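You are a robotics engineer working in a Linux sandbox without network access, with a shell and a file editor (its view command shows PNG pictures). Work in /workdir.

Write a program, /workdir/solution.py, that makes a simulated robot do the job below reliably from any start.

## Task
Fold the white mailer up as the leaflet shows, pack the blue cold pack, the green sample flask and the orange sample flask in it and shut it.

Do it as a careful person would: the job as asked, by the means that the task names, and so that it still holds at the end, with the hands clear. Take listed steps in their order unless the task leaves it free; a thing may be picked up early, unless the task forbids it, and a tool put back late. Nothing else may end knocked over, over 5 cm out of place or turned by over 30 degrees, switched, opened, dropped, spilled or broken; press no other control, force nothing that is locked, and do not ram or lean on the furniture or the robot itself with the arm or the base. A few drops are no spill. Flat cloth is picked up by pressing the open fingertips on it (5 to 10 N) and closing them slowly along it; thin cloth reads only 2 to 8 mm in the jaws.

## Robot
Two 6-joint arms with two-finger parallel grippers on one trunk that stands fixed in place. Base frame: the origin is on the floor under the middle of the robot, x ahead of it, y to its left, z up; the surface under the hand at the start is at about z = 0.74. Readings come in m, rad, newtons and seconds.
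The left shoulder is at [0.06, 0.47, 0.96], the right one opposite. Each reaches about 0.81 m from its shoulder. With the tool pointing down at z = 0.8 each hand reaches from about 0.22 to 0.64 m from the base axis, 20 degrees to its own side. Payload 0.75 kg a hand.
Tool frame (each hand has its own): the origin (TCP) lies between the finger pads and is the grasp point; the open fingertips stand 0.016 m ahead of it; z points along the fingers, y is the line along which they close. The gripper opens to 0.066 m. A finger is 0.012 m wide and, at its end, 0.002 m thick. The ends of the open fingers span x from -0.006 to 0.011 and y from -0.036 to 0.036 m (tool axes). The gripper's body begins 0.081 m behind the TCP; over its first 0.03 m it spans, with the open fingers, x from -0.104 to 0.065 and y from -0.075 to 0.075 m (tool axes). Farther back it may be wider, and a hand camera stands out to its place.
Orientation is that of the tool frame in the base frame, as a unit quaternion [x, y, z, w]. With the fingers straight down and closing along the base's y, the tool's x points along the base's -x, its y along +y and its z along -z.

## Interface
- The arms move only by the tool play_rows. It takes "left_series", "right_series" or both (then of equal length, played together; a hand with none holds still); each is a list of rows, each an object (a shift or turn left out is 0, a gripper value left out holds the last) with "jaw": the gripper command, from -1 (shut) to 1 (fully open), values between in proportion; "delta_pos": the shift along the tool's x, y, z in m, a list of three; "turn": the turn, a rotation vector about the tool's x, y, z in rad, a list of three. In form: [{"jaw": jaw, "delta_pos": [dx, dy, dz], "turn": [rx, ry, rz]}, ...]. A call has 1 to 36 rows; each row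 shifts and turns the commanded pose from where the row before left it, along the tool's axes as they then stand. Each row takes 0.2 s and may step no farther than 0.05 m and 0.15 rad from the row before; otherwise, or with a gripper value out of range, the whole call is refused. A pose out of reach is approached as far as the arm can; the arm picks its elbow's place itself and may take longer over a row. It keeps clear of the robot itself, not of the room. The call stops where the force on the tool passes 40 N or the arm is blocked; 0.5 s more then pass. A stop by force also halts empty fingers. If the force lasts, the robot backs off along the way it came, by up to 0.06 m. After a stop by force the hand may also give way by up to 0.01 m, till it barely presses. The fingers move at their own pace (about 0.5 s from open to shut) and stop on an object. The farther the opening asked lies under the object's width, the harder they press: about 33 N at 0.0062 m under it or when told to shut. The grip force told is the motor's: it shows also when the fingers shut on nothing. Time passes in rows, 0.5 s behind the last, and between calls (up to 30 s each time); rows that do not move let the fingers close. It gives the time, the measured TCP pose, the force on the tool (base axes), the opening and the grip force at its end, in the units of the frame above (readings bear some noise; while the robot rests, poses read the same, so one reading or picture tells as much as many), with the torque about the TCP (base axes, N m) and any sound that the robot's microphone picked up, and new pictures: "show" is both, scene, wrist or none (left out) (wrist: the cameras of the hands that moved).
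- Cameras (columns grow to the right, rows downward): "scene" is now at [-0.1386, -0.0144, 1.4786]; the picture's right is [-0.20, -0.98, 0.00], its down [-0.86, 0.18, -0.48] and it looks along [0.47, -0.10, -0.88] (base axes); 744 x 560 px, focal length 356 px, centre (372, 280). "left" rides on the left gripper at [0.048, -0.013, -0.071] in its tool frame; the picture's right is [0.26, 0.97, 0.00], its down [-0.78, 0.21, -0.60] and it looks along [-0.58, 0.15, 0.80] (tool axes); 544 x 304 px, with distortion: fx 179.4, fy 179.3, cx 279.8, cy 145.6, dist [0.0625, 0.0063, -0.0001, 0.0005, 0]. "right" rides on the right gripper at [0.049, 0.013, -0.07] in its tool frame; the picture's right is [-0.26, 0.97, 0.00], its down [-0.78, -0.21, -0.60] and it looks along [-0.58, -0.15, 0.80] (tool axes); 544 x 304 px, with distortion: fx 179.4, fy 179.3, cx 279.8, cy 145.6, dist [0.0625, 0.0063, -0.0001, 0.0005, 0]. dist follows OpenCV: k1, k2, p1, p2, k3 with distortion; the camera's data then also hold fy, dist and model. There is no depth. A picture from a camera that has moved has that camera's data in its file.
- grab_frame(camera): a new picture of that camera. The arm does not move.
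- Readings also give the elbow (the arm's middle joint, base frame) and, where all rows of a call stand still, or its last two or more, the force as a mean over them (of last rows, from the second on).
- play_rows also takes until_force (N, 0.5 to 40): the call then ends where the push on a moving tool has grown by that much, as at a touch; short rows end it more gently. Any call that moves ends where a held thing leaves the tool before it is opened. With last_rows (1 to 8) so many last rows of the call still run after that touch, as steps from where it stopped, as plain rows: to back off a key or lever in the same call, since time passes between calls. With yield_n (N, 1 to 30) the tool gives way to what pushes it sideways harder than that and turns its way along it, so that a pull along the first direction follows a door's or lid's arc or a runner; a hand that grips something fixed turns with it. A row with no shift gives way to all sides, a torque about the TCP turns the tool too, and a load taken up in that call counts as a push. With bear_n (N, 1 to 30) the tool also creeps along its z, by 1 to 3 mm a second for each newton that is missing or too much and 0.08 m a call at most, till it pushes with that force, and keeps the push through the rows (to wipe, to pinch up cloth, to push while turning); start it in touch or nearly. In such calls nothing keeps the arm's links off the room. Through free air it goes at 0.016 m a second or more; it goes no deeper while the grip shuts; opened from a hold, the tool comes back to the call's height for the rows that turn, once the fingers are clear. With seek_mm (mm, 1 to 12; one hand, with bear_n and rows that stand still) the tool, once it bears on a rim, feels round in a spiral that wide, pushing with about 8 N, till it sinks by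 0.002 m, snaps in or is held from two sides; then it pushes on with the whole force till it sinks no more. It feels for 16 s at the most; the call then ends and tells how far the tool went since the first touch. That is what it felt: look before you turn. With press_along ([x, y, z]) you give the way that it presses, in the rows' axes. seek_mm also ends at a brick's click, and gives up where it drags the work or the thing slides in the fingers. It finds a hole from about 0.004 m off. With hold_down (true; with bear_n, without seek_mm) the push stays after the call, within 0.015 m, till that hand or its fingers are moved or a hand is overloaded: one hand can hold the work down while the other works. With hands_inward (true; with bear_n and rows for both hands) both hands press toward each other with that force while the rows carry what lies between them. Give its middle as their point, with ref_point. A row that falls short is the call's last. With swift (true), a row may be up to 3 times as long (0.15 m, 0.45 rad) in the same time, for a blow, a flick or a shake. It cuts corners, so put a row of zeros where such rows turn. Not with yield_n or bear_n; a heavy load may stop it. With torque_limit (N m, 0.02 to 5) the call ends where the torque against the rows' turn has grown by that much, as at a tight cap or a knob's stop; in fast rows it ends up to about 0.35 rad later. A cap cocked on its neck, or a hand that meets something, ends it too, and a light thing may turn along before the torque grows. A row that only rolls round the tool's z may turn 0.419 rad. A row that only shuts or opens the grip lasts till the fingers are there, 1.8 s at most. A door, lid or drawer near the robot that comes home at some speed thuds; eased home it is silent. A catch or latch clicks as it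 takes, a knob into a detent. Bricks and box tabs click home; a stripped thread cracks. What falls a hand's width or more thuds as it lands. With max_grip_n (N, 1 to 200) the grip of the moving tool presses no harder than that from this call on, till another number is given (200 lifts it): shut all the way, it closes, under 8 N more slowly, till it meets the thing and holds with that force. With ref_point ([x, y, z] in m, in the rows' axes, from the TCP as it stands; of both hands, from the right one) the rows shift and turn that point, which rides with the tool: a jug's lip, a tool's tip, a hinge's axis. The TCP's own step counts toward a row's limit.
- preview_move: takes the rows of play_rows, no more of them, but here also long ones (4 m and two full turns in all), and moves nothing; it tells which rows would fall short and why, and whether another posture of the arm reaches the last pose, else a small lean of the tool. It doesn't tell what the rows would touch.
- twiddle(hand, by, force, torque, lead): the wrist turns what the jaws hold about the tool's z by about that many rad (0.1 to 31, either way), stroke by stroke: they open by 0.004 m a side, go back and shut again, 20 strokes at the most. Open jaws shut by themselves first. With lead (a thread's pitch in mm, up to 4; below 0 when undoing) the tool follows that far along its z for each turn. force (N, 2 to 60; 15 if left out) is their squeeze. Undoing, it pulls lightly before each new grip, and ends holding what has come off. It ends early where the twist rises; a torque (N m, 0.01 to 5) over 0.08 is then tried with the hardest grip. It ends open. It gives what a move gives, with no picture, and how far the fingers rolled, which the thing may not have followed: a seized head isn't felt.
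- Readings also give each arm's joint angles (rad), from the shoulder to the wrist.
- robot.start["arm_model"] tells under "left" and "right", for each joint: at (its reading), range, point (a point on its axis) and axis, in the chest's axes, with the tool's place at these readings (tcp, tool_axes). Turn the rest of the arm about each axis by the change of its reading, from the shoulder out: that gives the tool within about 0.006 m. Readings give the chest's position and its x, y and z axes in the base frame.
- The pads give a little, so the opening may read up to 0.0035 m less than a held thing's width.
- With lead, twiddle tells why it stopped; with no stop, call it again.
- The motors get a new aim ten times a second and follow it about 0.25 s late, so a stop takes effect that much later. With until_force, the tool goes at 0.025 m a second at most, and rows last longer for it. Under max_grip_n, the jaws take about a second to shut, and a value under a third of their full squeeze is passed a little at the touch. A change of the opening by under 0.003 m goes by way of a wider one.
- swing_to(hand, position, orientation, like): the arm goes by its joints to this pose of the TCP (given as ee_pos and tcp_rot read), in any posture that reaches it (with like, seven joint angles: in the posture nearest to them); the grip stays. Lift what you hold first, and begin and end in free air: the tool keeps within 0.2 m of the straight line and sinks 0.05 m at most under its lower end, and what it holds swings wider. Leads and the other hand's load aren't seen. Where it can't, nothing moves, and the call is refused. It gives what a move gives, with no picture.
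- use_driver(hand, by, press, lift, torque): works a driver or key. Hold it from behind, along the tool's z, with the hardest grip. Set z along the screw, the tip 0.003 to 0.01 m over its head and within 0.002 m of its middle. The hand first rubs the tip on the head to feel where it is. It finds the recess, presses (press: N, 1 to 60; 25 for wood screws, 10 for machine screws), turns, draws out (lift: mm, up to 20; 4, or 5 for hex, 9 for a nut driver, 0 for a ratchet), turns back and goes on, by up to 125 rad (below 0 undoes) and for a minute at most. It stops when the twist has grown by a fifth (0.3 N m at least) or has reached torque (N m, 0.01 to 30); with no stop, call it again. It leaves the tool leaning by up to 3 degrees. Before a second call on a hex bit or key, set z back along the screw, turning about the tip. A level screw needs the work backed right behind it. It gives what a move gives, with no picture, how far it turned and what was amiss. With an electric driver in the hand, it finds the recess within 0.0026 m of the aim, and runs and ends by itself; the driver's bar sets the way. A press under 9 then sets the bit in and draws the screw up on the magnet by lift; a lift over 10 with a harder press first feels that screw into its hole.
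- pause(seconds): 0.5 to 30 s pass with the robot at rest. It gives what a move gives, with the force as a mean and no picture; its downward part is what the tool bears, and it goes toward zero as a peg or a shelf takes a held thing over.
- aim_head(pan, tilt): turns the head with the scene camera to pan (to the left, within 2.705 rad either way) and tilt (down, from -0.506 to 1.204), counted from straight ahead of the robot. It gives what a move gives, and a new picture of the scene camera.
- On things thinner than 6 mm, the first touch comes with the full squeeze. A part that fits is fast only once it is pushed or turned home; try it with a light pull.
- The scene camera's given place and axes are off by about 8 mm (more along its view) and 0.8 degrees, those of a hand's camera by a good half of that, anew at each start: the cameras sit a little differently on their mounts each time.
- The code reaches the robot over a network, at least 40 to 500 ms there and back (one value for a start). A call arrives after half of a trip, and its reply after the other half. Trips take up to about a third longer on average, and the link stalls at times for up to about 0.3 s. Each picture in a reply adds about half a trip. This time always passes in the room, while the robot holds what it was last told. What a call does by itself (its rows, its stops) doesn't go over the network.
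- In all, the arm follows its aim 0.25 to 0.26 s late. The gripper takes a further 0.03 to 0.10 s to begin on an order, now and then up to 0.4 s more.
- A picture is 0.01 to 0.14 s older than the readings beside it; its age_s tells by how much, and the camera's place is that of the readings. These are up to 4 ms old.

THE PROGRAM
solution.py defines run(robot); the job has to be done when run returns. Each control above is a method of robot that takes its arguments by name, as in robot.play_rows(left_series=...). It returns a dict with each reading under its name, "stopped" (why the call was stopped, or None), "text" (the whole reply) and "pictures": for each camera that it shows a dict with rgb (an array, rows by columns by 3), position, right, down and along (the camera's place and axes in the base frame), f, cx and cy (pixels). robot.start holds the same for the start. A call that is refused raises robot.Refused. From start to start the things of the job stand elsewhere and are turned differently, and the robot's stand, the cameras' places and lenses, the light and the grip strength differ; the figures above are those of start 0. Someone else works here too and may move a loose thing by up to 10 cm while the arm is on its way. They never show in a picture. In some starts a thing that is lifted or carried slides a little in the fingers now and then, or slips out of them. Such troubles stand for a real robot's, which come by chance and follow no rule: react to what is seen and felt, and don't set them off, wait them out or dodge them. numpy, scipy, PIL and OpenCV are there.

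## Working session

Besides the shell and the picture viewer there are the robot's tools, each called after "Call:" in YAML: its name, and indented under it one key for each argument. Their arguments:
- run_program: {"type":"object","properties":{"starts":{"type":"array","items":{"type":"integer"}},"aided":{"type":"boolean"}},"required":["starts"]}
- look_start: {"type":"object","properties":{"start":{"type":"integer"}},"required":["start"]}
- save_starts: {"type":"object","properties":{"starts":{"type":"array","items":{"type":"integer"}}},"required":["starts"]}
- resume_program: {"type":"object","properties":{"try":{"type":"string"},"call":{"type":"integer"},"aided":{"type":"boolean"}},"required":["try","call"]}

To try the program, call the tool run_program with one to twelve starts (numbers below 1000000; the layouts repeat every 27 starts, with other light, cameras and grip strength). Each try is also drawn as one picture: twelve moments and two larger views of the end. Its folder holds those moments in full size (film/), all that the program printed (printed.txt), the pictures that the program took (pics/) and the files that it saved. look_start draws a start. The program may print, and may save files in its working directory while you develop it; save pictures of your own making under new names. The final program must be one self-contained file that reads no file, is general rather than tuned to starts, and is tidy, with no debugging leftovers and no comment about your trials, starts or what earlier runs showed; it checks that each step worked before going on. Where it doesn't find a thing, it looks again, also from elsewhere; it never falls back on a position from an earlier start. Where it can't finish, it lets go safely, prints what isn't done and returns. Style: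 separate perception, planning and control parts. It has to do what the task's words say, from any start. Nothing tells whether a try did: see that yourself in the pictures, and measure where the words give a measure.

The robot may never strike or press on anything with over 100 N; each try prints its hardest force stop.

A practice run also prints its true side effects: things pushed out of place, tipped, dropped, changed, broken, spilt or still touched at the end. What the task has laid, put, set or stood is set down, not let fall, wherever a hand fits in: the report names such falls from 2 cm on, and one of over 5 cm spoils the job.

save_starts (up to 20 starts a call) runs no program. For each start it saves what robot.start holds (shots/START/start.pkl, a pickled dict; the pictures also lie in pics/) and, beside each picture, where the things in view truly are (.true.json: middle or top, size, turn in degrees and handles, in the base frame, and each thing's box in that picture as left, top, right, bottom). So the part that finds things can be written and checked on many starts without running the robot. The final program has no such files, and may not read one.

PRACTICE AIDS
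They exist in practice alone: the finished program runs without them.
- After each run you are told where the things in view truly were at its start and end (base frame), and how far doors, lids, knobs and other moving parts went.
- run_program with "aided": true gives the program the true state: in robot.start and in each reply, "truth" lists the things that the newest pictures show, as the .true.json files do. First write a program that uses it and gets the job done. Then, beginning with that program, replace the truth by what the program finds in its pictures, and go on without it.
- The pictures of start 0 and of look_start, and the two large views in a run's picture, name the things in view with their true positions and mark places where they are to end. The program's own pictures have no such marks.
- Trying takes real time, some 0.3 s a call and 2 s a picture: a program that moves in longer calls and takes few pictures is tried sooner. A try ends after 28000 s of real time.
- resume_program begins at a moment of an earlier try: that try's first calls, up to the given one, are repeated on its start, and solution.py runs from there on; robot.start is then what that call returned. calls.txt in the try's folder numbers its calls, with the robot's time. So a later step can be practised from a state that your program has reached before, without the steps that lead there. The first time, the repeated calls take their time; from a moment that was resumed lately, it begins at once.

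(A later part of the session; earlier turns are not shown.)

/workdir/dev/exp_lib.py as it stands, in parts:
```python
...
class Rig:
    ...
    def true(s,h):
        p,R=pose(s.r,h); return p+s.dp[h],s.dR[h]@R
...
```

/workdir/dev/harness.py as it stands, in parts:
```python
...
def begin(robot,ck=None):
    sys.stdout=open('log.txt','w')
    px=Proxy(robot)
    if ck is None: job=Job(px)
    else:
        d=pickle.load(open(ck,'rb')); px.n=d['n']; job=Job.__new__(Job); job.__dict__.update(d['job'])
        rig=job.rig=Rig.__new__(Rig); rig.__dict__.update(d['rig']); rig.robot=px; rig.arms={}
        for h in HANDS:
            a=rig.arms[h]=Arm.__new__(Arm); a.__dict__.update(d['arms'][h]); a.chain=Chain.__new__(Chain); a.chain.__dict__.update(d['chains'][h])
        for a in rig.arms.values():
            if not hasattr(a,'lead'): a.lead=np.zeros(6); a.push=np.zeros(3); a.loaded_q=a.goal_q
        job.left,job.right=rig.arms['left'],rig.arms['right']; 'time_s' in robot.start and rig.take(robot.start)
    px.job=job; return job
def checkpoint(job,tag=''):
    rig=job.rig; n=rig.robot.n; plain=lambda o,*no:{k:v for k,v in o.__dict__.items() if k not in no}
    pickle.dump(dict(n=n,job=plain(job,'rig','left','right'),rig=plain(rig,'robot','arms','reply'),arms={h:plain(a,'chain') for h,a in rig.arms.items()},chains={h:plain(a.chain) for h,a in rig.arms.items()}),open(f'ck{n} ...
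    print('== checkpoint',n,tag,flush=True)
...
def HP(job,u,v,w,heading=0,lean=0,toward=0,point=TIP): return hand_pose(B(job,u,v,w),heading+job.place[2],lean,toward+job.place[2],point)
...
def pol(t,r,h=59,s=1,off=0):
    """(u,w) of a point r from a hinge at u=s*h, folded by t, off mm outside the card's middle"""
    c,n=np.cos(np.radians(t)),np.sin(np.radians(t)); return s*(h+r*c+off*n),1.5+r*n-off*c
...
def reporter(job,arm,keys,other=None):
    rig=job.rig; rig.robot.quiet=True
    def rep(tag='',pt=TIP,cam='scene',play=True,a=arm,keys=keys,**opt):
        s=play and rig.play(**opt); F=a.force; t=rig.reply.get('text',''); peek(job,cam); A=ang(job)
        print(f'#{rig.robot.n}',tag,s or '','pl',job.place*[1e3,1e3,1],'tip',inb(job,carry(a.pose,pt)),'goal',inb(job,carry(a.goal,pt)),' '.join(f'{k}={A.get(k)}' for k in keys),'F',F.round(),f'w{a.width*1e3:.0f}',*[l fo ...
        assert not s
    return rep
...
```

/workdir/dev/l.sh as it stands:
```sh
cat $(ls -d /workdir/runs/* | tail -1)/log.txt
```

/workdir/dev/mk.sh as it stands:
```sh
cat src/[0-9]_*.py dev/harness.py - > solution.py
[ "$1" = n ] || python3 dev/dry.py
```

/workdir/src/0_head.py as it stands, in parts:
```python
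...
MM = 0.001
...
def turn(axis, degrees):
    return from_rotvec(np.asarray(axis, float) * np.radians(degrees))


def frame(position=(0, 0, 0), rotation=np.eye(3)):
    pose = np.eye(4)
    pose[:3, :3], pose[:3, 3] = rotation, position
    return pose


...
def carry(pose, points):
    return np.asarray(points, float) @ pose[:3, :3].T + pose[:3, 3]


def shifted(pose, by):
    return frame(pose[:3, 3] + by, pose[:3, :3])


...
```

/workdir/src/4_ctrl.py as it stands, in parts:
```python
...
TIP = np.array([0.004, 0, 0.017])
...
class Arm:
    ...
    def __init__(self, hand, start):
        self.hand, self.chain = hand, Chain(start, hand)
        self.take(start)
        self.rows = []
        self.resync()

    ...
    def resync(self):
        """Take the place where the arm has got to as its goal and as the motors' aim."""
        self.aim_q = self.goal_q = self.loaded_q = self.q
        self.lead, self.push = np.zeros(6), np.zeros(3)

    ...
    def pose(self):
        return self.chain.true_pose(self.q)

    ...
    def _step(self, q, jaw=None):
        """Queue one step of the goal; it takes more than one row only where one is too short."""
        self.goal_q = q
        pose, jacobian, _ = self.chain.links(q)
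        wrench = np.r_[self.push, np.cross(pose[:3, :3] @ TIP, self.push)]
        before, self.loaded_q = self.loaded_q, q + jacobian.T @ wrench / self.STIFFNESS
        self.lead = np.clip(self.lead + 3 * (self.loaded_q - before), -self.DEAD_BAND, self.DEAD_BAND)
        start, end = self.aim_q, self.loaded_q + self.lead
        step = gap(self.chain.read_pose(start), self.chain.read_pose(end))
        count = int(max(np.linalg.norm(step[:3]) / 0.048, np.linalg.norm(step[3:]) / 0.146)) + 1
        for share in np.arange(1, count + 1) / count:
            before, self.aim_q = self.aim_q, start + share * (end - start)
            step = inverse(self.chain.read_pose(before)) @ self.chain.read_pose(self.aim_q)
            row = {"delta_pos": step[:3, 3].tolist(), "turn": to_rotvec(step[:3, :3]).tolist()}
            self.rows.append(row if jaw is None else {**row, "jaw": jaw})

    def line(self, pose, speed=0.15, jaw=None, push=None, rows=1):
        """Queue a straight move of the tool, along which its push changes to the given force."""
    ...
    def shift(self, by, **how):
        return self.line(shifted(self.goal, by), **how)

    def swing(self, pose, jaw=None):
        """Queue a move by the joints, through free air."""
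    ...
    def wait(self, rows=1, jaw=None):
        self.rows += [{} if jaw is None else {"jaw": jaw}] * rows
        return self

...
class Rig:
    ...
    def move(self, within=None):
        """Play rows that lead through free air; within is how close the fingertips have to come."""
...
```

View /workdir/start0/pics/000_scene.png

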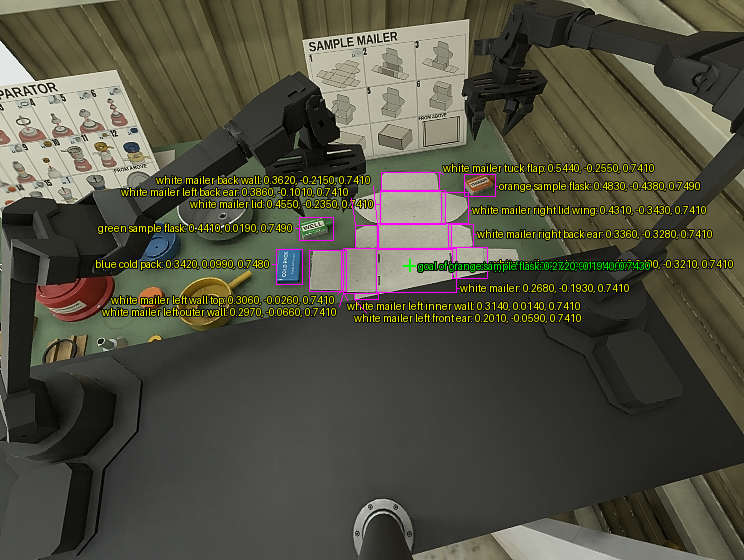

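```bash
cd /workdir; ls tmp pics | head -80; cat dev/dry.py; cat dev/mont.py
```

```text
pics:

tmp:
D.pkl
a.png
b.png
blank.png
dry
e.py
geo.py
k1.py
k2.py
l1.py
lay.py
lay0.png
lay1.png
leaf.png
m0.png
m12.png
m18.png
m24.png
m6.png
outline.py
p1.py
r1.py
rect.py
ref.npy
run.py
t1.py
t2.py
t3.py
t4.py
t5.py
t6.py
v1.py
w1.png
w3.png
"""kinematic dry run of solution.py from a checkpoint: catches errors and unreachable poses"""
import sys,os,traceback,pickle,re,numpy as np
os.makedirs('/workdir/tmp/dry',exist_ok=True); os.chdir('/workdir/tmp/dry')
src=open('/workdir/solution.py').read(); G={'__name__':'sol','DRY':True}; exec(compile(src,'solution.py','exec'),G)
out=sys.stdout
class Fake:
    class Refused(Exception): pass
    def __init__(s): s.start={}; s.q=None; s.t=0; s.w={'left':.066,'right':.066}; s.pics=pickle.load(open('/workdir/shots/13/start.pkl','rb'))['pictures']
    def reply(s,pics=()):
        r={'time_s':s.t,'stopped':None,'text':'','pictures':{c:s.pics[c] for c in pics}}
        for h,a in s.job.rig.arms.items():
            P=a.chain.read_pose(a.goal_q); q=np.zeros(7); q[[0,1,3,4,5,6]]=a.goal_q
            r.update({h+'_ee_pos':P[:3,3],h+'_tcp_rot':G['Rotation'].from_matrix(P[:3,:3]).as_quat(),h+'_joint angles':q,h+'_ft_force':[0,0,0],h+'_grip_width':s.w[h]})
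        return r
    def play_rows(s,**k):
        for h in ('left','right'):
            for r in k.get(h+'_series',[]):
                if 'jaw' in r: s.w[h]=(r['jaw']+1)*.033
        s.t+=.2*len(k.get('left_series') or k['right_series'])+.7; return s.reply()
    def pause(s,seconds): s.t+=seconds; return s.reply()
    def grab_frame(s,camera): return {'pictures':{camera:s.pics[camera]},'text':''}
f=Fake(); b=G['begin']
def begin(robot,ck=None):
    f.job=b(robot,ck); return f.job
G['begin']=begin
try: G['run'](f); print('dry ok, sim s',round(f.t),file=out)
except Exception: print(''.join(traceback.format_exc().splitlines(True)[-7:]),file=out)
import sys, numpy as np, cv2, os
from PIL import Image
# usage: mont.py out cols scale files...
out,cols,scale=sys.argv[1],int(sys.argv[2]),float(sys.argv[3])
ims=[]
for f in sys.argv[4:]:
    crop=None
    if ':' in f: f,c=f.split(':'); crop=[int(x) for x in c.split(',')]
    im=np.array(Image.open(f).convert('RGB'))
    if crop: im=im[crop[1]:crop[3],crop[0]:crop[2]]
    if ('left' in f or 'right' in f) : im=im[::-1,::-1]
    im=cv2.resize(im,None,fx=scale,fy=scale,interpolation=cv2.INTER_CUBIC)
    im=(255*(im/255.)**0.75).astype(np.uint8)
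    cv2.putText(im,os.path.basename(f)[:-4],(4,16),0,0.55,(255,255,0),1)
    ims.append(im)
h=max(i.shape[0] for i in ims); w=max(i.shape[1] for i in ims)
rows=-(-len(ims)//cols); M=np.zeros((rows*h,cols*w,3),np.uint8)
for k,i in enumerate(ims): M[k//cols*h:k//cols*h+i.shape[0],k%cols*w:k%cols*w+i.shape[1]]=i
Image.fromarray(M).save(out)
```

```bash
cd /workdir; sed -n '/^def run/,$p' solution.py; cat runs/031_start13/log.txt; ls runs/031_start13; python3 -c "
import json
d=json.load(open('shots/13/pics/000_scene.true.json'))
for t in (d if isinstance(d,list) else d.get('things',d)): print(t)
" | cut -c1-400
```

```text
def run(robot):
    job=begin(robot,'/workdir/runs/018_start13/ck40.pkl'); rig=job.rig; L,R=job.left,job.right
    rep=reporter(job,R,('B','lid','flap'))
    L.shift(O,push=O).shift(.05*Z).swing(HP(job,5,160,60,90,28,-90)).line(HP(job,5,160,15,90,28,-90)).line(HP(job,5,160,3,90,28,-90),.05).shift(O,push=-15*Z,rows=2)
    A=np.array([.009,.034,.017]); Bp=np.array([.014,-.034,-.010]); Bt=np.array([.009,-.034,.017])
    R.line(HP(job,290,20,50,90)).line(rolled(job,290,50,50,6,0,0,A),jaw=1).line(rolled(job,325,50,30,6,0,0,A)).line(rolled(job,325,50,8,6,0,0,A),.05); rep('ready',A)
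    print(inb(job,carry(R.goal,Bt)))
    R.line(rolled(job,325,50,0,6,0,0,A),.05).shift(O,push=-2*Z).line(rolled(job,313,50,0,6,0,0,A),.04); rep('touch',A)
    R.line(rolled(job,311,52,8,6,1,3,A),push=O).line(rolled(job,309,52,22,6,3,14,A)).line(rolled(job,307,52,38,6,5,28,A)); rep('lifted',A)
    R.line(rolled(job,316,52,40,-6,8,28,A)); rep('B',Bp)
    for t,r,lu,lv in ((15,254,10,28),(25,253,12,28),(35,252,15,25),(50,248,20,20),(70,245,25,10),(90,243,25,0),(110,243,15,0),(125,243,0,0),(135,243,0,0),(143,243,0,0)):
        u,w=pol(t,r); R.line(rolled(job,u,0,w,-6,lu,lv,Bp)); rep(t,Bp)
    for t in (120,100,80,60):
        u,w=pol(t,255); R.line(rolled(job,u,0,w,-6,15,0,Bp))
    rep('rest',Bp)
    checkpoint(job)
#42 ready  pl [ 257.9 -237.9   -6.4] tip [323.2  55.8   4. ] goal [326.5  55.5   8. ] B=-0.1 lid=0.0 flap=0.0 F [-14.  -6.   3.] w66
[334.8 -12.    8. ]
#44 touch  pl [ 256.8 -237.5   -6.6] tip [318.7  50.6  -0. ] goal [314.   50.6   0. ] B=-0.1 lid=0.0 flap=0.0 F [19.  5. -2.] w65
#46 lifted  pl [ 253.3 -237.5   -7.5] tip [310.9  55.7  33.1] goal [309.5  57.5  38. ] B=-0.1 lid=0.0 flap=0.7 F [12.  3. -4.] w66
#48 B  pl [ 252.3 -237.5   -8.2] tip [308.5 -15.2  31.5] goal [309.  -16.6  33.6] B=-0.1 lid=0.0 flap=0.7 F [-9. -2.  2.] w66
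#50 15  pl [ 252.3 -237.6   -8.2] tip [302.6  -0.2  62.3] goal [304.4  -0.3  67.2] B=-0.1 lid=0.0 flap=0.7 F [-2. -0. -4.] w66
#52 25  pl [ 252.3 -237.6   -8.2] tip [287.2  -0.  102.9] goal [288.3  -0.  108.4] B=-0.1 lid=0.0 flap=0.7 F [15.  2. -4.] w66
#54 35  pl [ 252.3 -237.6   -8.2] tip [264.1  -0.5 141.3] goal [265.4  -0.  146. ] B=-0.1 lid=0.0 flap=0.7 F [14.  4. -4.] w66
#56 50  pl [ 252.3 -237.6   -8.2] tip [217.8  -0.9 189. ] goal [218.4  -0.  191.5] B=-0.1 lid=0.0 flap=0.7 F [ 5.  1. -3.] w66
#58 70  pl [ 252.3 -237.6   -8.2] tip [142.8  -0.2 230. ] goal [142.8  -0.  231.7] B=-0.1 lid=0.0 flap=0.7 F [12.  4.  0.] w66
#60 90  pl [ 252.4 -237.8   -8. ] tip [ 58.3  -1.2 242.7] goal [ 58.8  -0.1 244.5] B=-0.1 lid=0.0 flap=None F [ 8.  6. -1.] w66
#62 110  pl [ 252.4 -237.8   -8. ] tip [-23.9  -0.3 229.2] goal [-24.1  -0.  229.8] B=-0.1 lid=0.0 flap=None F [6. 6. 0.] w66
#64 125  pl [ 252.4 -237.8   -8. ] tip [-80.3  -0.1 200.1] goal [-80.4   0.  200.6] B=-0.1 lid=0.0 flap=None F [ 4.  7. -1.] w66
#66 135  pl [ 252.4 -237.8   -8. ] tip [-111.3   -1.   170.9] goal [-112.8   -0.   173.3] B=-0.1 lid=0.0 flap=None F [2. 1. 4.] w66
#68 143  pl [ 252.4 -237.6   -7.9] tip [-132.1   -1.6  144.5] goal [-135.     0.1  147.7] B=-0.1 lid=0.0 flap=None F [2. 2. 3.] w66
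#70 rest  pl [ 252.4 -237.4   -7.9] tip [184.8  -1.2 219.1] goal [186.6   0.1 222.3] B=-0.1 lid=0.0 flap=0.7 F [-11.  -4.  -2.] w66
== checkpoint 70 
calls.txt
ck70.pkl
film
film.png
log.txt
pics
printed.txt
shot042_scene.pkl
shot044_scene.pkl
shot046_scene.pkl
shot048_scene.pkl
shot050_scene.pkl
shot052_scene.pkl
shot054_scene.pkl
shot056_scene.pkl
shot058_scene.pkl
shot060_scene.pkl
shot062_scene.pkl
shot064_scene.pkl
shot066_scene.pkl
shot068_scene.pkl
shot070_scene.pkl
solution.py
{'name': 'white mailer', 'centre': [0.295, -0.243, 0.741], 'size': [0.186, 0.118, 0.003], 'yaw': -92.0, 'tilt': 0, 'foot_top_z': [0.74, 0.743], 'box': [401, 322, 489, 373]}
{'name': 'blue cold pack', 'centre': [0.355, 0.093, 0.748], 'size': [0.09, 0.055, 0.017], 'yaw': 11.0, 'tilt': 0, 'foot_top_z': [0.74, 0.757], 'box': [286, 322, 315, 360]}
{'name': 'white mailer inside', 'top': [0.299, -0.243, 0.743], 'size': [0.142, 0.091], 'yaw': -92.0}
{'name': 'green sample flask', 'centre': [0.508, -0.024, 0.749], 'size': [0.082, 0.045, 0.018], 'yaw': -65.0, 'tilt': 0, 'foot_top_z': [0.74, 0.758], 'box': [326, 276, 358, 299]}
{'name': 'orange sample flask', 'centre': [0.545, -0.453, 0.749], 'size': [0.082, 0.045, 0.018], 'yaw': -124.0, 'tilt': 0, 'foot_top_z': [0.74, 0.758], 'box': [476, 250, 507, 270]}
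{'name': 'white mailer right back ear', 'centre': [0.386, -0.362, 0.741], 'handles': [[0.382, -0.383, 0.741]], 'moves': 'turns', 'axis': [-1.0, 0.03, 0.0], 'pivot': [0.389, -0.336, 0.741], 'now': 0.0, 'shut_open': [90.0, 0.0], 'box': [465, 299, 493, 322]}
{'name': 'white mailer right lid wing', 'centre': [0.482, -0.359, 0.741], 'handles': [[0.492, -0.39, 0.741]], 'moves': 'turns', 'axis': [-1.0, 0.03, 0.0], 'pivot': [0.482, -0.331, 0.741], 'now': 0.0, 'shut_open': [90.0, 0.0], 'box': [452, 269, 481, 299]}
{'name': 'white mailer left inner wall', 'centre': [0.303, -0.031, 0.741], 'handles': [[0.304, -0.001, 0.741]], 'moves': 'turns', 'axis': [1.0, -0.03, 0.0], 'pivot': [0.301, -0.068, 0.741], 'now': 0.0, 'shut_open': [90.0, 0.0], 'box': [337, 333, 372, 378]}
{'name': 'white mailer left wall top', 'centre': [0.301, -0.071, 0.741], 'moves': 'turns', 'axis': [1.0, -0.03, 0.0], 'pivot': [0.301, -0.074, 0.741], 'now': 0.0, 'shut_open': [90.0, 0.0], 'box': [368, 333, 375, 376]}
{'name': 'white mailer left outer wall', 'centre': [0.3, -0.112, 0.741], 'moves': 'turns', 'axis': [1.0, -0.03, 0.0], 'pivot': [0.298, -0.149, 0.741], 'now': -0.0, 'shut_open': [90.0, 0.0], 'box': [370, 329, 408, 377]}
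{'name': 'white mailer right wall top', 'centre': [0.289, -0.414, 0.741], 'moves': 'turns', 'axis': [-1.0, 0.03, 0.0], 'pivot': [0.289, -0.411, 0.741], 'now': 0.0, 'shut_open': [90.0, 0.0], 'box': [504, 320, 523, 361]}
{'name': 'white mailer right outer wall', 'centre': [0.291, -0.374, 0.741], 'moves': 'turns', 'axis': [-1.0, 0.03, 0.0], 'pivot': [0.292, -0.336, 0.741], 'now': -0.0, 'shut_open': [90.0, 0.0], 'box': [474, 319, 521, 366]}
{'name': 'white mailer right inner wall', 'centre': [0.288, -0.455, 0.741], 'handles': [[0.287, -0.484, 0.741]], 'moves': 'turns', 'axis': [-1.0, 0.03, 0.0], 'pivot': [0.289, -0.418, 0.741], 'now': 0.0, 'shut_open': [90.0, 0.0], 'box': [506, 319, 553, 361]}
{'name': 'white mailer back wall', 'centre': [0.392, -0.246, 0.741], 'moves': 'turns', 'axis': [-0.03, -1.0, 0.0], 'pivot': [0.354, -0.245, 0.741], 'now': -0.0, 'shut_open': [90.0, 0.0], 'box': [397, 299, 473, 329]}
{'name': 'white mailer lid', 'centre': [0.487, -0.249, 0.741], 'moves': 'turns', 'axis': [-0.03, -1.0, 0.0], 'pivot': [0.429, -0.247, 0.741], 'now': -0.0, 'shut_open': [90.0, 0.0], 'box': [394, 267, 462, 304]}
{'name': 'white mailer left front ear', 'centre': [0.204, -0.123, 0.741], 'handles': [[0.209, -0.103, 0.741]], 'moves': 'turns', 'axis': [1.0, -0.03, 0.0], 'pivot': [0.201, -0.149, 0.741], 'now': -0.0, 'shut_open': [90.0, 0.0], 'box': [386, 374, 411, 384]}
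```

View /workdir/tmp/leaf.png

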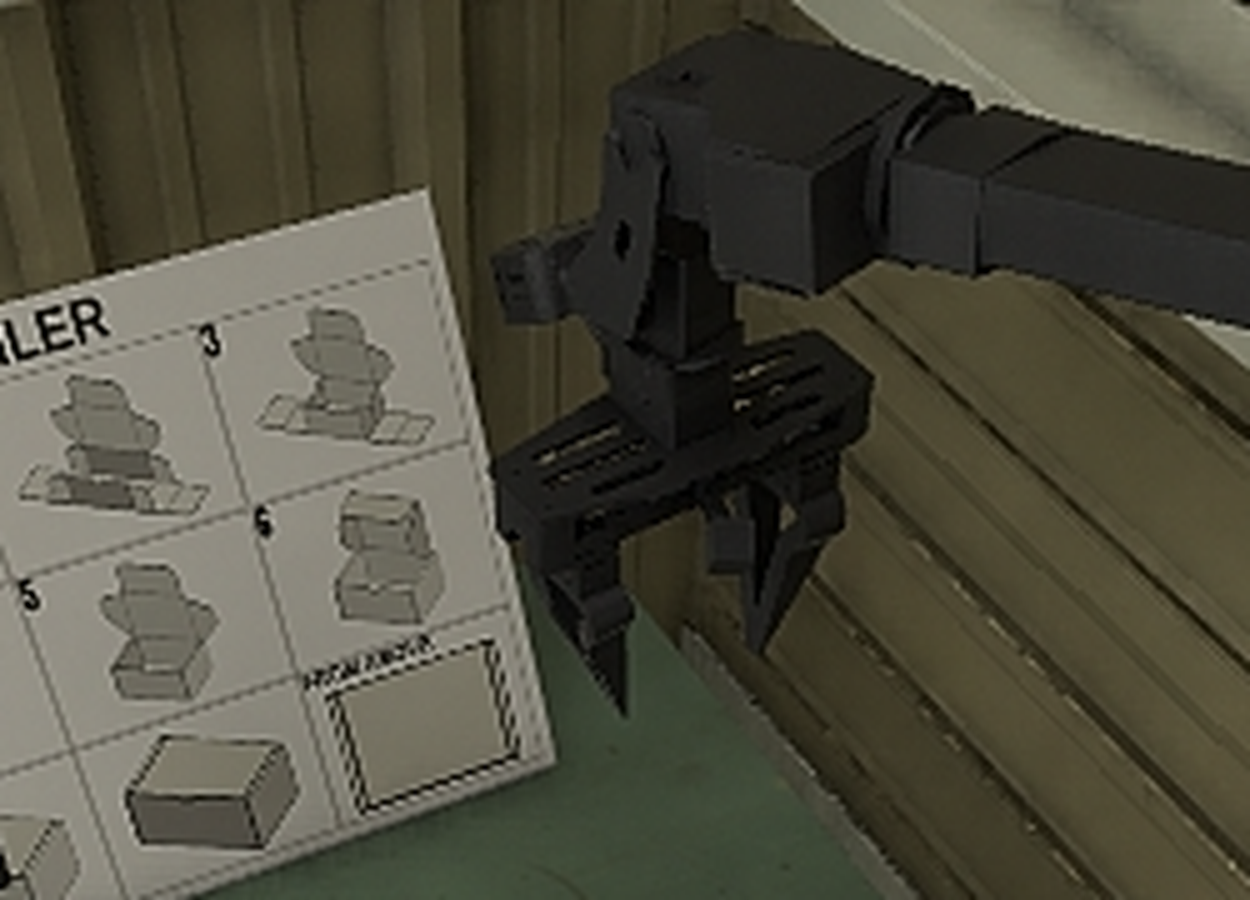

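View /workdir/runs/031_start13/film.png

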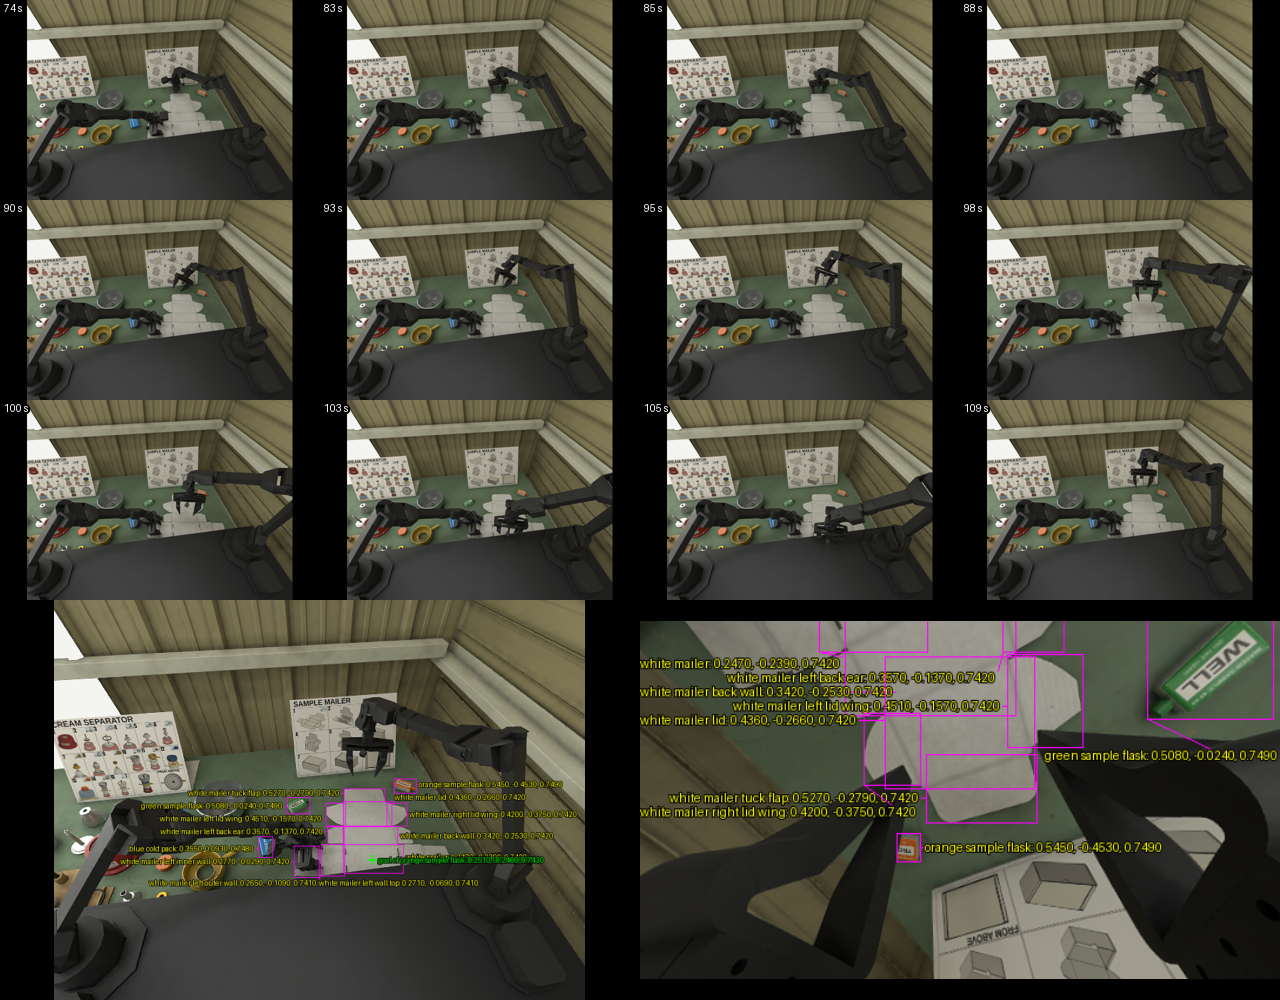

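```bash
cd /workdir; python3 - <<'E'
import re
s=open('src/4_ctrl.py').read()
s=s.replace("wrench = np.r_[self.push, np.cross(pose[:3, :3] @ TIP, self.push)]","wrench = np.r_[self.push, np.cross(pose[:3, :3] @ self.pushing_point, self.push)]")
s=s.replace("        self.rows = []\n        self.resync()","        self.rows, self.pushing_point = [], TIP\n        self.resync()")
open('src/4_ctrl.py','w').write(s)
s=open('dev/harness.py').read()
s=s.replace("            if not hasattr(a,'lead')","            if not hasattr(a,'pushing_point'): a.pushing_point=TIP\n            if not hasattr(a,'lead')")
s+='''
def about(point,axis,deg):
    R=turn(axis,deg); return frame(point-R@point,R)
def pry(job,arm,rep,u,v,inward,width,heading,to=58,P=15,C=8,steps=4):
    """inward: bearing (blank frame) from the edge to the hinge"""
    d=turn(Z,inward)@X; side=np.sign((turn(Z,heading)@Y)@d); far=TIP-side*Y*.033; near=TIP+side*Y*.034
    at=lambda s,w,lean: HP(job,u+s*d[0],v+s*d[1],w,heading,lean,inward,far)
    arm.swing(at(-8,50,8),jaw=1).line(at(-8,10,8)); job.rig.move()
    arm.pushing_point=far
    arm.line(at(-8,0,8),.04).shift(O,push=-2*Z).line(at(4,0,8),.04); rep('touch',far)
    arm.line(at(4,0,2.6)); arm.pushing_point=near*.85+far*.15; arm.shift(O,push=-P*Z,rows=2); rep('pressed',far)
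    arm.wait(2,jaw=-1); rep('closed',far,max_grip_n=C)
    arm.pushing_point=near
    base=arm.goal; D=turn(Z,job.place[2])@d; hinge=carry(base,far)+D*width*MM+1.5*MM*Z; axis=np.cross(Z,D)
    for t in np.linspace(0,to,steps+1)[1:]:
        for tt in np.linspace(t-to/steps,t,4)[1:]: arm.line(about(hinge,axis,tt)@base)
        rep(f'pry {t:.0f}',far)
    for tt in np.linspace(to,22,6)[1:]: arm.line(about(hinge,axis,tt)@base)
    arm.wait(2,jaw=1); rep('back',far,max_grip_n=200)
    arm.shift(O,push=O).shift(-.008*D+.004*Z).shift(.05*Z); arm.pushing_point=TIP; rep('off',far)
'''
open('dev/harness.py','w').write(s)
E
sh dev/mk.sh <<'E'
def run(robot):
    job=begin(robot,'/workdir/runs/018_start13/ck40.pkl'); rig=job.rig; L,R=job.left,job.right
    rep=reporter(job,R,('B','lid','Rw'))
    L.shift(O,push=O).shift(.08*Z); R.shift(.06*Z); rep('up')
    pry(job,R,rep,202,-146.5,90,64.5,0)
    checkpoint(job)
E
```

```text
dry ok, sim s 18
```

Call:
resume_program:
  try: "018_start13"
  call: 40
  aided: true

```text
start 13: the program crashed; ended at 95 s after 19 calls; force stops 0; side effects: none; picture: runs/032_start13/film.png
truly, at the start (base frame, m): white mailer middle [0.295, -0.243, 0.741], turned -92.0 degrees; blue cold pack middle [0.355, 0.093, 0.748], turned 11.0 degrees; white mailer inside top [0.299, -0.243, 0.743], turned -92.0 degrees; green sample flask middle [0.508, -0.024, 0.749], turned -65.0 degrees; orange sample flask middle [0.545, -0.453, 0.749], turned -124.0 degrees; white mailer right back ear middle [0.386, -0.362, 0.741], turned to 0.0 degrees (shut 90.0, open 0.0); white mailer right lid wing middle [0.482, -0.359, 0.741], turned to 0.0 degrees (shut 90.0, open 0.0); white mailer left inner wall middle [0.303, -0.031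, 0.741], turned to 0.0 degrees (shut 90.0, open 0.0); white mailer left wall top middle [0.301, -0.071, 0.741], turned to 0.0 degrees (shut 90.0, open 0.0); white mailer left outer wall middle [0.3, -0.112, 0.741], turned to -0.0 degrees (shut 90.0, open 0.0); white mailer right wall top middle [0.289, -0.414, 0.741], turned to 0.0 degrees (shut 90.0, open 0.0); white mailer right outer wall middle [0.291, -0.374, 0.741], turned to -0.0 degrees (shut 90.0, open 0.0); white mailer right inner wall middle [0.288, -0.455, 0.741], turned to 0.0 degrees (shut 90.0, open 0.0); white mailer back wall middle [0.392, -0.246, 0.741], turned to -0.0 degrees (shut 90.0, open 0.0); white mailer lid middle [0.487, -0.249, 0.741], turned to -0.0 degrees (shut 90.0, open 0.0); white mailer left front ear middle [0.204, -0.123, 0.741], turned to -0.0 degrees (shut 90.0, open 0.0)
truly, at the end (base frame, m): white mailer middle [0.258, -0.227, 0.742], turned -100.0 degrees; blue cold pack middle [0.355, 0.093, 0.748], turned 11.0 degrees; white mailer inside top [0.262, -0.228, 0.743], turned -100.0 degrees; green sample flask middle [0.508, -0.024, 0.749], turned -65.0 degrees; orange sample flask middle [0.545, -0.453, 0.749], turned -124.0 degrees; white mailer right lid wing middle [0.427, -0.368, 0.75], turned to 17.7 degrees (shut 90.0, open 0.0); white mailer lid middle [0.446, -0.261, 0.741], turned to 0.0 degrees (shut 90.0, open 0.0); white mailer left outer wall middle [0.281, -0.098, 0.742], turned to -0.0 degrees (shut 90.0, open 0.0); white mailer left wall top middle [0.288, -0.058, 0.742], turned to 0.4 degrees (shut 90.0, open 0.0); white mailer tuck flap middle [0.536, -0.277, 0.742], turned to 0.6 degrees (shut 90.0, open 0.0); white mailer right back ear middle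 [0.331, -0.359, 0.742], turned to 1.3 degrees (shut 90.0, open 0.0); white mailer left inner wall middle [0.295, -0.018, 0.742], turned to 0.0 degrees (shut 90.0, open 0.0); white mailer left front ear middle [0.185, -0.096, 0.742], turned to 0.0 degrees (shut 90.0, open 0.0); white mailer back wall middle [0.353, -0.244, 0.742], turned to -0.0 degrees (shut 90.0, open 0.0); white mailer left back ear middle [0.372, -0.129, 0.742], turned to -0.0 degrees (shut 90.0, open 0.0); white mailer left lid wing middle [0.465, -0.153, 0.742], turned to 0.1 degrees (shut 90.0, open 0.0)
truly, parts that move: white mailer right back ear turns from 90 (shut) to 0 (open) degrees: 0 at the start, 0 to 1.3 on the way, 1.3 at the end; white mailer right lid wing turns from 90 (shut) to 0 (open) degrees: 0 at the start, 0 to 52.9 on the way, 17.7 at the end; white mailer left inner wall turns from 90 (shut) to 0 (open) degrees: 0 at the start, 0 to 0 on the way, 0 at the end; white mailer left wall top turns from 90 (shut) to 0 (open) degrees: 0 at the start, 0 to 0.5 on the way, 0.4 at the end; white mailer left outer wall turns from 90 (shut) to 0 (open) degrees: -0 at the start, -0.1 to -0 on the way, -0 at the end; white mailer right wall top turns from 90 (shut) to 0 (open) degrees: 0 at the start, 0 to 0 on the way, 0 at the end; white mailer right outer wall turns from 90 (shut) to 0 (open) degrees: -0 at the start, -0 to -0 on the way, 0 at the end; white mailer right inner wall turns from 90 (shut) to 0 (open) degrees: 0 at the start, 0 to 0 on the way, 0 at the end
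Traceback (most recent call last):
  File "solution.py", line 752, in run
    pry(job,R,rep,202,-146.5,90,64.5,0)
    ~~~^^^^^^^^^^^^^^^^^^^^^^^^^^^^^^^^
  File "solution.py", line 746, in pry
    arm.wait(2,jaw=1); rep('back',far,max_grip_n=200)
                       ~~~^^^^^^^^^^^^^^^^^^^^^^^^^^^
  File "solution.py", line 722, in rep
    assert not s
           ^^^^^
AssertionError
```

```bash
cd /workdir; sh dev/l.sh
```

```text
#42 up  pl [ 260.6 -238.2   -5.6] tip [325.3  30.9  58.5] goal [327.7  30.9  66. ] B=-0.0 lid=0.0 Rw=None F [ 2. -0. -6.] w0
#45 touch  pl [ 260.7 -238.4   -5.5] tip [ 201.6 -152.1   -0.3] goal [ 201.6 -142.7   -0. ] B=-0.0 lid=0.0 Rw=0.0 F [-10.  -7.   8.] w66
#47 pressed  pl [ 260.7 -238.4   -5.5] tip [ 202.8 -151.3   -0.3] goal [ 202.  -142.5    0. ] B=-0.0 lid=0.0 Rw=0.1 F [-2. -4. 21.] w65
#49 closed  pl [ 260.4 -238.4   -5.5] tip [ 203.2 -150.2   -0.4] goal [ 202.3 -142.4    0. ] B=-0.0 lid=0.0 Rw=0.1 F [ 1. -2. 19.] w63
#51 pry 14  pl [ 262.  -235.2   -5.8] tip [ 202.1 -150.5   15.3] goal [ 201.8 -143.    16.2] B=-0.0 lid=-0.0 Rw=13.6 F [-8. -8. 21.] w63
#53 pry 29  pl [ 265.2 -228.4   -7.6] tip [ 202.9 -145.    30.1] goal [ 203.8 -138.    31.5] B=-0.0 lid=0.0 Rw=26.5 F [-8. -9. 23.] w63
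#55 pry 44  pl [ 267.7 -223.3   -8.9] tip [ 203.6 -136.7   43.2] goal [ 204.7 -129.4   44.8] B=-0.1 lid=0.0 Rw=39.5 F [ -6. -12.  29.] w63
#57 pry 58  pl [ 267.7 -223.3   -8.9] tip [ 203.6 -125.5   54.4] goal [ 203.9 -117.    55.4] B=-0.1 lid=0.0 Rw=52.9 F [ -7. -15.  35.] w63
#59 back stopped in row 4 (right hand): the held thing left the tool; the commanded pose is now the measured one pl [ 263.4 -225.4  -10.1] tip [ 201.6 -118.6   35.4] goal [ 201.6 -118.6   35.4] B=-0.0 lid=0.0 Rw=17.7 F [-7. -4.  4.] w0
```

```bash
cd /workdir; python3 - <<'E'
s=open('dev/harness.py').read()
s=s[:s.index('def pry(')]+'''def pry(job,arm,rep,u,v,inward,width,heading,to=58,P=15,C=8,steps=2,out=6):
    """inward: bearing (blank frame) from the edge to the hinge"""
    d=turn(Z,inward)@X; side=np.sign((turn(Z,heading)@Y)@d); far=TIP-side*Y*.033; near=TIP+side*Y*.034
    at=lambda s,w,lean: HP(job,u+s*d[0],v+s*d[1],w,heading,lean,inward,far)
    arm.swing(at(-out,50,8),jaw=1).line(at(-out,10,8)); job.rig.move(within=.002)
    arm.pushing_point=far
    arm.line(at(-out,0,8),.04).shift(O,push=-1*Z).line(at(8,0,8),.04); rep('touch',far)
    lag=(carry(arm.pose,far)-carry(arm.goal,far))*[1,1,0]
    D=turn(Z,job.place[2])@d; axis=np.cross(Z,D)
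    arm.line(about(carry(arm.goal,far)+lag,axis,-5.4)@shifted(arm.goal,lag)); arm.pushing_point=near*.85+far*.15; arm.shift(O,push=-P*Z,rows=2)
    arm.wait(2,jaw=-1); rep('closed',far,max_grip_n=C)
    arm.pushing_point=near
    base=arm.goal; hinge=carry(base,far)+D*width*MM+1.5*MM*Z
    for t in np.linspace(0,to,steps+1)[1:]:
        for tt in np.linspace(t-to/steps,t,int(to/steps/6)+2)[1:]: arm.line(about(hinge,axis,tt)@base)
        rep(f'pry {t:.0f}',far)
    arm.wait(1,jaw=1).shift(-.006*(turn(axis,to)@D)).shift(O,push=O).shift(.03*Z); arm.pushing_point=TIP
    arm.line(shifted(about(hinge,axis,25)@base,.07*Z)); rep('off',far,max_grip_n=200)
def hold(job,arm,u,v,heading,lean,toward,P=15):
    arm.swing(HP(job,u,v,60,heading,lean,toward),jaw=1).line(HP(job,u,v,15,heading,lean,toward)).line(HP(job,u,v,3,heading,lean,toward),.05).shift(O,push=-P*Z,rows=2)
def unhold(arm,h=.08): arm.shift(O,push=O).shift(h*Z)
'''
open('dev/harness.py','w').write(s)
E
sh dev/mk.sh <<'E'
def run(robot):
    job=begin(robot,'/workdir/runs/018_start13/ck40.pkl'); rig=job.rig; L,R=job.left,job.right
    rep=reporter(job,R,('B','lid','RBe','Lo'))
    L.shift(O,push=O).shift(.08*Z); R.shift(.06*Z); rep('up')
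    pry(job,R,rep,131,-115,180,72,90,C=10)
    checkpoint(job)
    hold(job,L,5,160,90,28,-90)
    def stick(t,r,v=-50,off=14,lean=45):
        u,w=pol(t,r,off=off); return HP(job,u,v,w,90,lean,90)
    R.shift(.05*Z).swing(stick(16,215,-190,-40),jaw=-1).line(stick(10,215,-160)).line(stick(10,215)); rep('under')
    for t in (25,40,60,80,100,120,130,140,150,160):
        R.line(stick(t-7,215)).line(stick(t,215)); rep(t)
    for t in (140,120,100,80,60): R.line(stick(t,215))
    rep('rest')
    checkpoint(job)
E
```

```text
         ~~~~~~~~^^^
  File "solution.py", line 763, in run
    R.line(stick(t-7,215)).line(stick(t,215)); rep(t)
    ~~~~~~~~~~~~~~~~~~~~~~~~~~~^^^^^^^^^^^^^^
  File "solution.py", line 489, in line
    raise Trouble(f"the {self.hand} hand cannot reach {pose[:3, 3].round(3)}")
sol.Trouble: the right hand cannot reach [ 0.1 -0.3  0.8]
```

```bash
cd /workdir; cat tmp/dry/log.txt | cut -c1-150 | tail -8
```

```text
#59 40  pl [ 260.3 -238.    -5.5] tip [232.7 -50.  129. ] goal [232.7 -50.  129. ] B=None lid=None RBe=None Lo=None F [0 0 0] w0
#61 60  pl [ 260.3 -238.    -5.5] tip [178.6 -50.  180.7] goal [178.6 -50.  180.7] B=None lid=None RBe=None Lo=None F [0 0 0] w0
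#63 80  pl [ 260.3 -238.    -5.5] tip [110.1 -50.  210.8] goal [110.1 -50.  210.8] B=None lid=None RBe=None Lo=None F [0 0 0] w0
#65 100  pl [ 260.3 -238.    -5.5] tip [ 35.5 -50.  215.7] goal [ 35.5 -50.  215.7] B=None lid=None RBe=None Lo=None F [0 0 0] w0
#67 120  pl [ 260.3 -238.    -5.5] tip [-36.4 -50.  194.7] goal [-36.4 -50.  194.7] B=None lid=None RBe=None Lo=None F [0 0 0] w0
#69 130  pl [ 260.3 -238.    -5.5] tip [-68.5 -50.  175.2] goal [-68.5 -50.  175.2] B=None lid=None RBe=None Lo=None F [0 0 0] w0
#71 140  pl [ 260.3 -238.    -5.5] tip [-96.7 -50.  150.4] goal [-96.7 -50.  150.4] B=None lid=None RBe=None Lo=None F [0 0 0] w0
#73 150  pl [ 260.3 -238.    -5.5] tip [-120.2  -50.   121.1] goal [-120.2  -50.   121.1] B=None lid=None RBe=None Lo=None F [0 0 0] w0
```

```bash
cd /workdir; sed -i 's/130,140,150,160)/130,140,148,155)/; s/R.line(stick(t-7,215)).line(stick(t,215))/R.line(stick(t-7,215,lean=min(45,165-t))).line(stick(t,215,lean=min(45,165-t)))/; s/R.line(stick(t,215))$/R.line(stick(t,215,lean=min(45,165-t)))/' solution.py; python3 dev/dry.py
```

```text
dry ok, sim s 37
```

Call:
resume_program:
  try: "018_start13"
  call: 40
  aided: true

```text
start 13: the program ran to its end; ended at 126 s after 39 calls; force stops 0; side effects: sample box left side is still touched; picture: runs/033_start13/film.png
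truly, at the start (base frame, m): white mailer middle [0.295, -0.243, 0.741], turned -92.0 degrees; blue cold pack middle [0.355, 0.093, 0.748], turned 11.0 degrees; white mailer inside top [0.299, -0.243, 0.743], turned -92.0 degrees; green sample flask middle [0.508, -0.024, 0.749], turned -65.0 degrees; orange sample flask middle [0.545, -0.453, 0.749], turned -124.0 degrees; white mailer right back ear middle [0.386, -0.362, 0.741], turned to 0.0 degrees (shut 90.0, open 0.0); white mailer right lid wing middle [0.482, -0.359, 0.741], turned to 0.0 degrees (shut 90.0, open 0.0); white mailer left inner wall middle [0.303, -0.031, 0.741], turned to 0.0 degrees (shut 90.0, open 0.0); white mailer left wall top middle [0.301, -0.071, 0.741], turned to 0.0 degrees (shut 90.0, open 0.0); white mailer left outer wall middle [0.3, -0.112, 0.741], turned to -0.0 degrees (shut 90.0, open 0.0); white mailer right wall top middle [0.289, -0.414, 0.741], turned to 0.0 degrees (shut 90.0, open 0.0); white mailer right outer wall middle [0.291, -0.374, 0.741], turned to -0.0 degrees (shut 90.0, open 0.0); white mailer right inner wall middle [0.288, -0.455, 0.741], turned to 0.0 degrees (shut 90.0, open 0.0); white mailer back wall middle [0.392, -0.246, 0.741], turned to -0.0 degrees (shut 90.0, open 0.0); white mailer lid middle [0.487, -0.249, 0.741], turned to -0.0 degrees (shut 90.0, open 0.0); white mailer left front ear middle [0.204, -0.123, 0.741], turned to -0.0 degrees (shut 90.0, open 0.0)
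truly, at the end (base frame, m): white mailer middle [0.234, -0.229, 0.742], turned -101.0 degrees; blue cold pack middle [0.355, 0.093, 0.748], turned 11.0 degrees; white mailer inside top [0.238, -0.23, 0.743], turned -101.0 degrees; green sample flask middle [0.508, -0.024, 0.749], turned -65.0 degrees; orange sample flask middle [0.545, -0.453, 0.749], turned -124.0 degrees; white mailer left wall top middle [0.267, -0.061, 0.741], turned to 1.1 degrees (shut 90.0, open 0.0); white mailer left outer wall middle [0.259, -0.101, 0.741], turned to -0.1 degrees (shut 90.0, open 0.0); white mailer left inner wall middle [0.275, -0.021, 0.742], turned to 0.0 degrees (shut 90.0, open 0.0); white mailer left back ear middle [0.35, -0.133, 0.742], turned to 0.0 degrees (shut 90.0, open 0.0); white mailer left front ear middle [0.163, -0.097, 0.742], turned to 0.0 degrees (shut 90.0, open 0.0); white mailer back wall middle [0.329, -0.248, 0.742], turned to -0.1 degrees (shut 90.0, open 0.0); white mailer right lid wing middle [0.4, -0.374, 0.742], turned to 0.1 degrees (shut 90.0, open 0.0); white mailer front wall middle [0.139, -0.211, 0.741], turned to 0.0 degrees (shut 90.0, open 0.0); white mailer left lid wing middle [0.442, -0.158, 0.742], turned to 0.0 degrees (shut 90.0, open 0.0); white mailer lid middle [0.422, -0.266, 0.742], turned to 0.1 degrees (shut 90.0, open 0.0); white mailer right back ear middle [0.305, -0.362, 0.742], turned to -0.0 degrees (shut 90.0, open 0.0)
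truly, parts that move: white mailer right back ear turns from 90 (shut) to 0 (open) degrees: 0 at the start, 0 to 0 on the way, -0 at the end; white mailer right lid wing turns from 90 (shut) to 0 (open) degrees: 0 at the start, 0 to 0.1 on the way, 0.1 at the end; white mailer left inner wall turns from 90 (shut) to 0 (open) degrees: 0 at the start, 0 to 0 on the way, 0 at the end; white mailer left wall top turns from 90 (shut) to 0 (open) degrees: 0 at the start, 0 to 1.1 on the way, 1.1 at the end; white mailer left outer wall turns from 90 (shut) to 0 (open) degrees: -0 at the start, -0.1 to -0 on the way, -0.1 at the end; white mailer right wall top turns from 90 (shut) to 0 (open) degrees: 0 at the start, 0 to 0 on the way, 0 at the end; white mailer right outer wall turns from 90 (shut) to 0 (open) degrees: -0 at the start, -0 to -0 on the way, -0 at the end; white mailer right inner wall turns from 90 (shut) to 0 (open) degrees: 0 at the start, 0 to 0 on the way, 0 at the end
```

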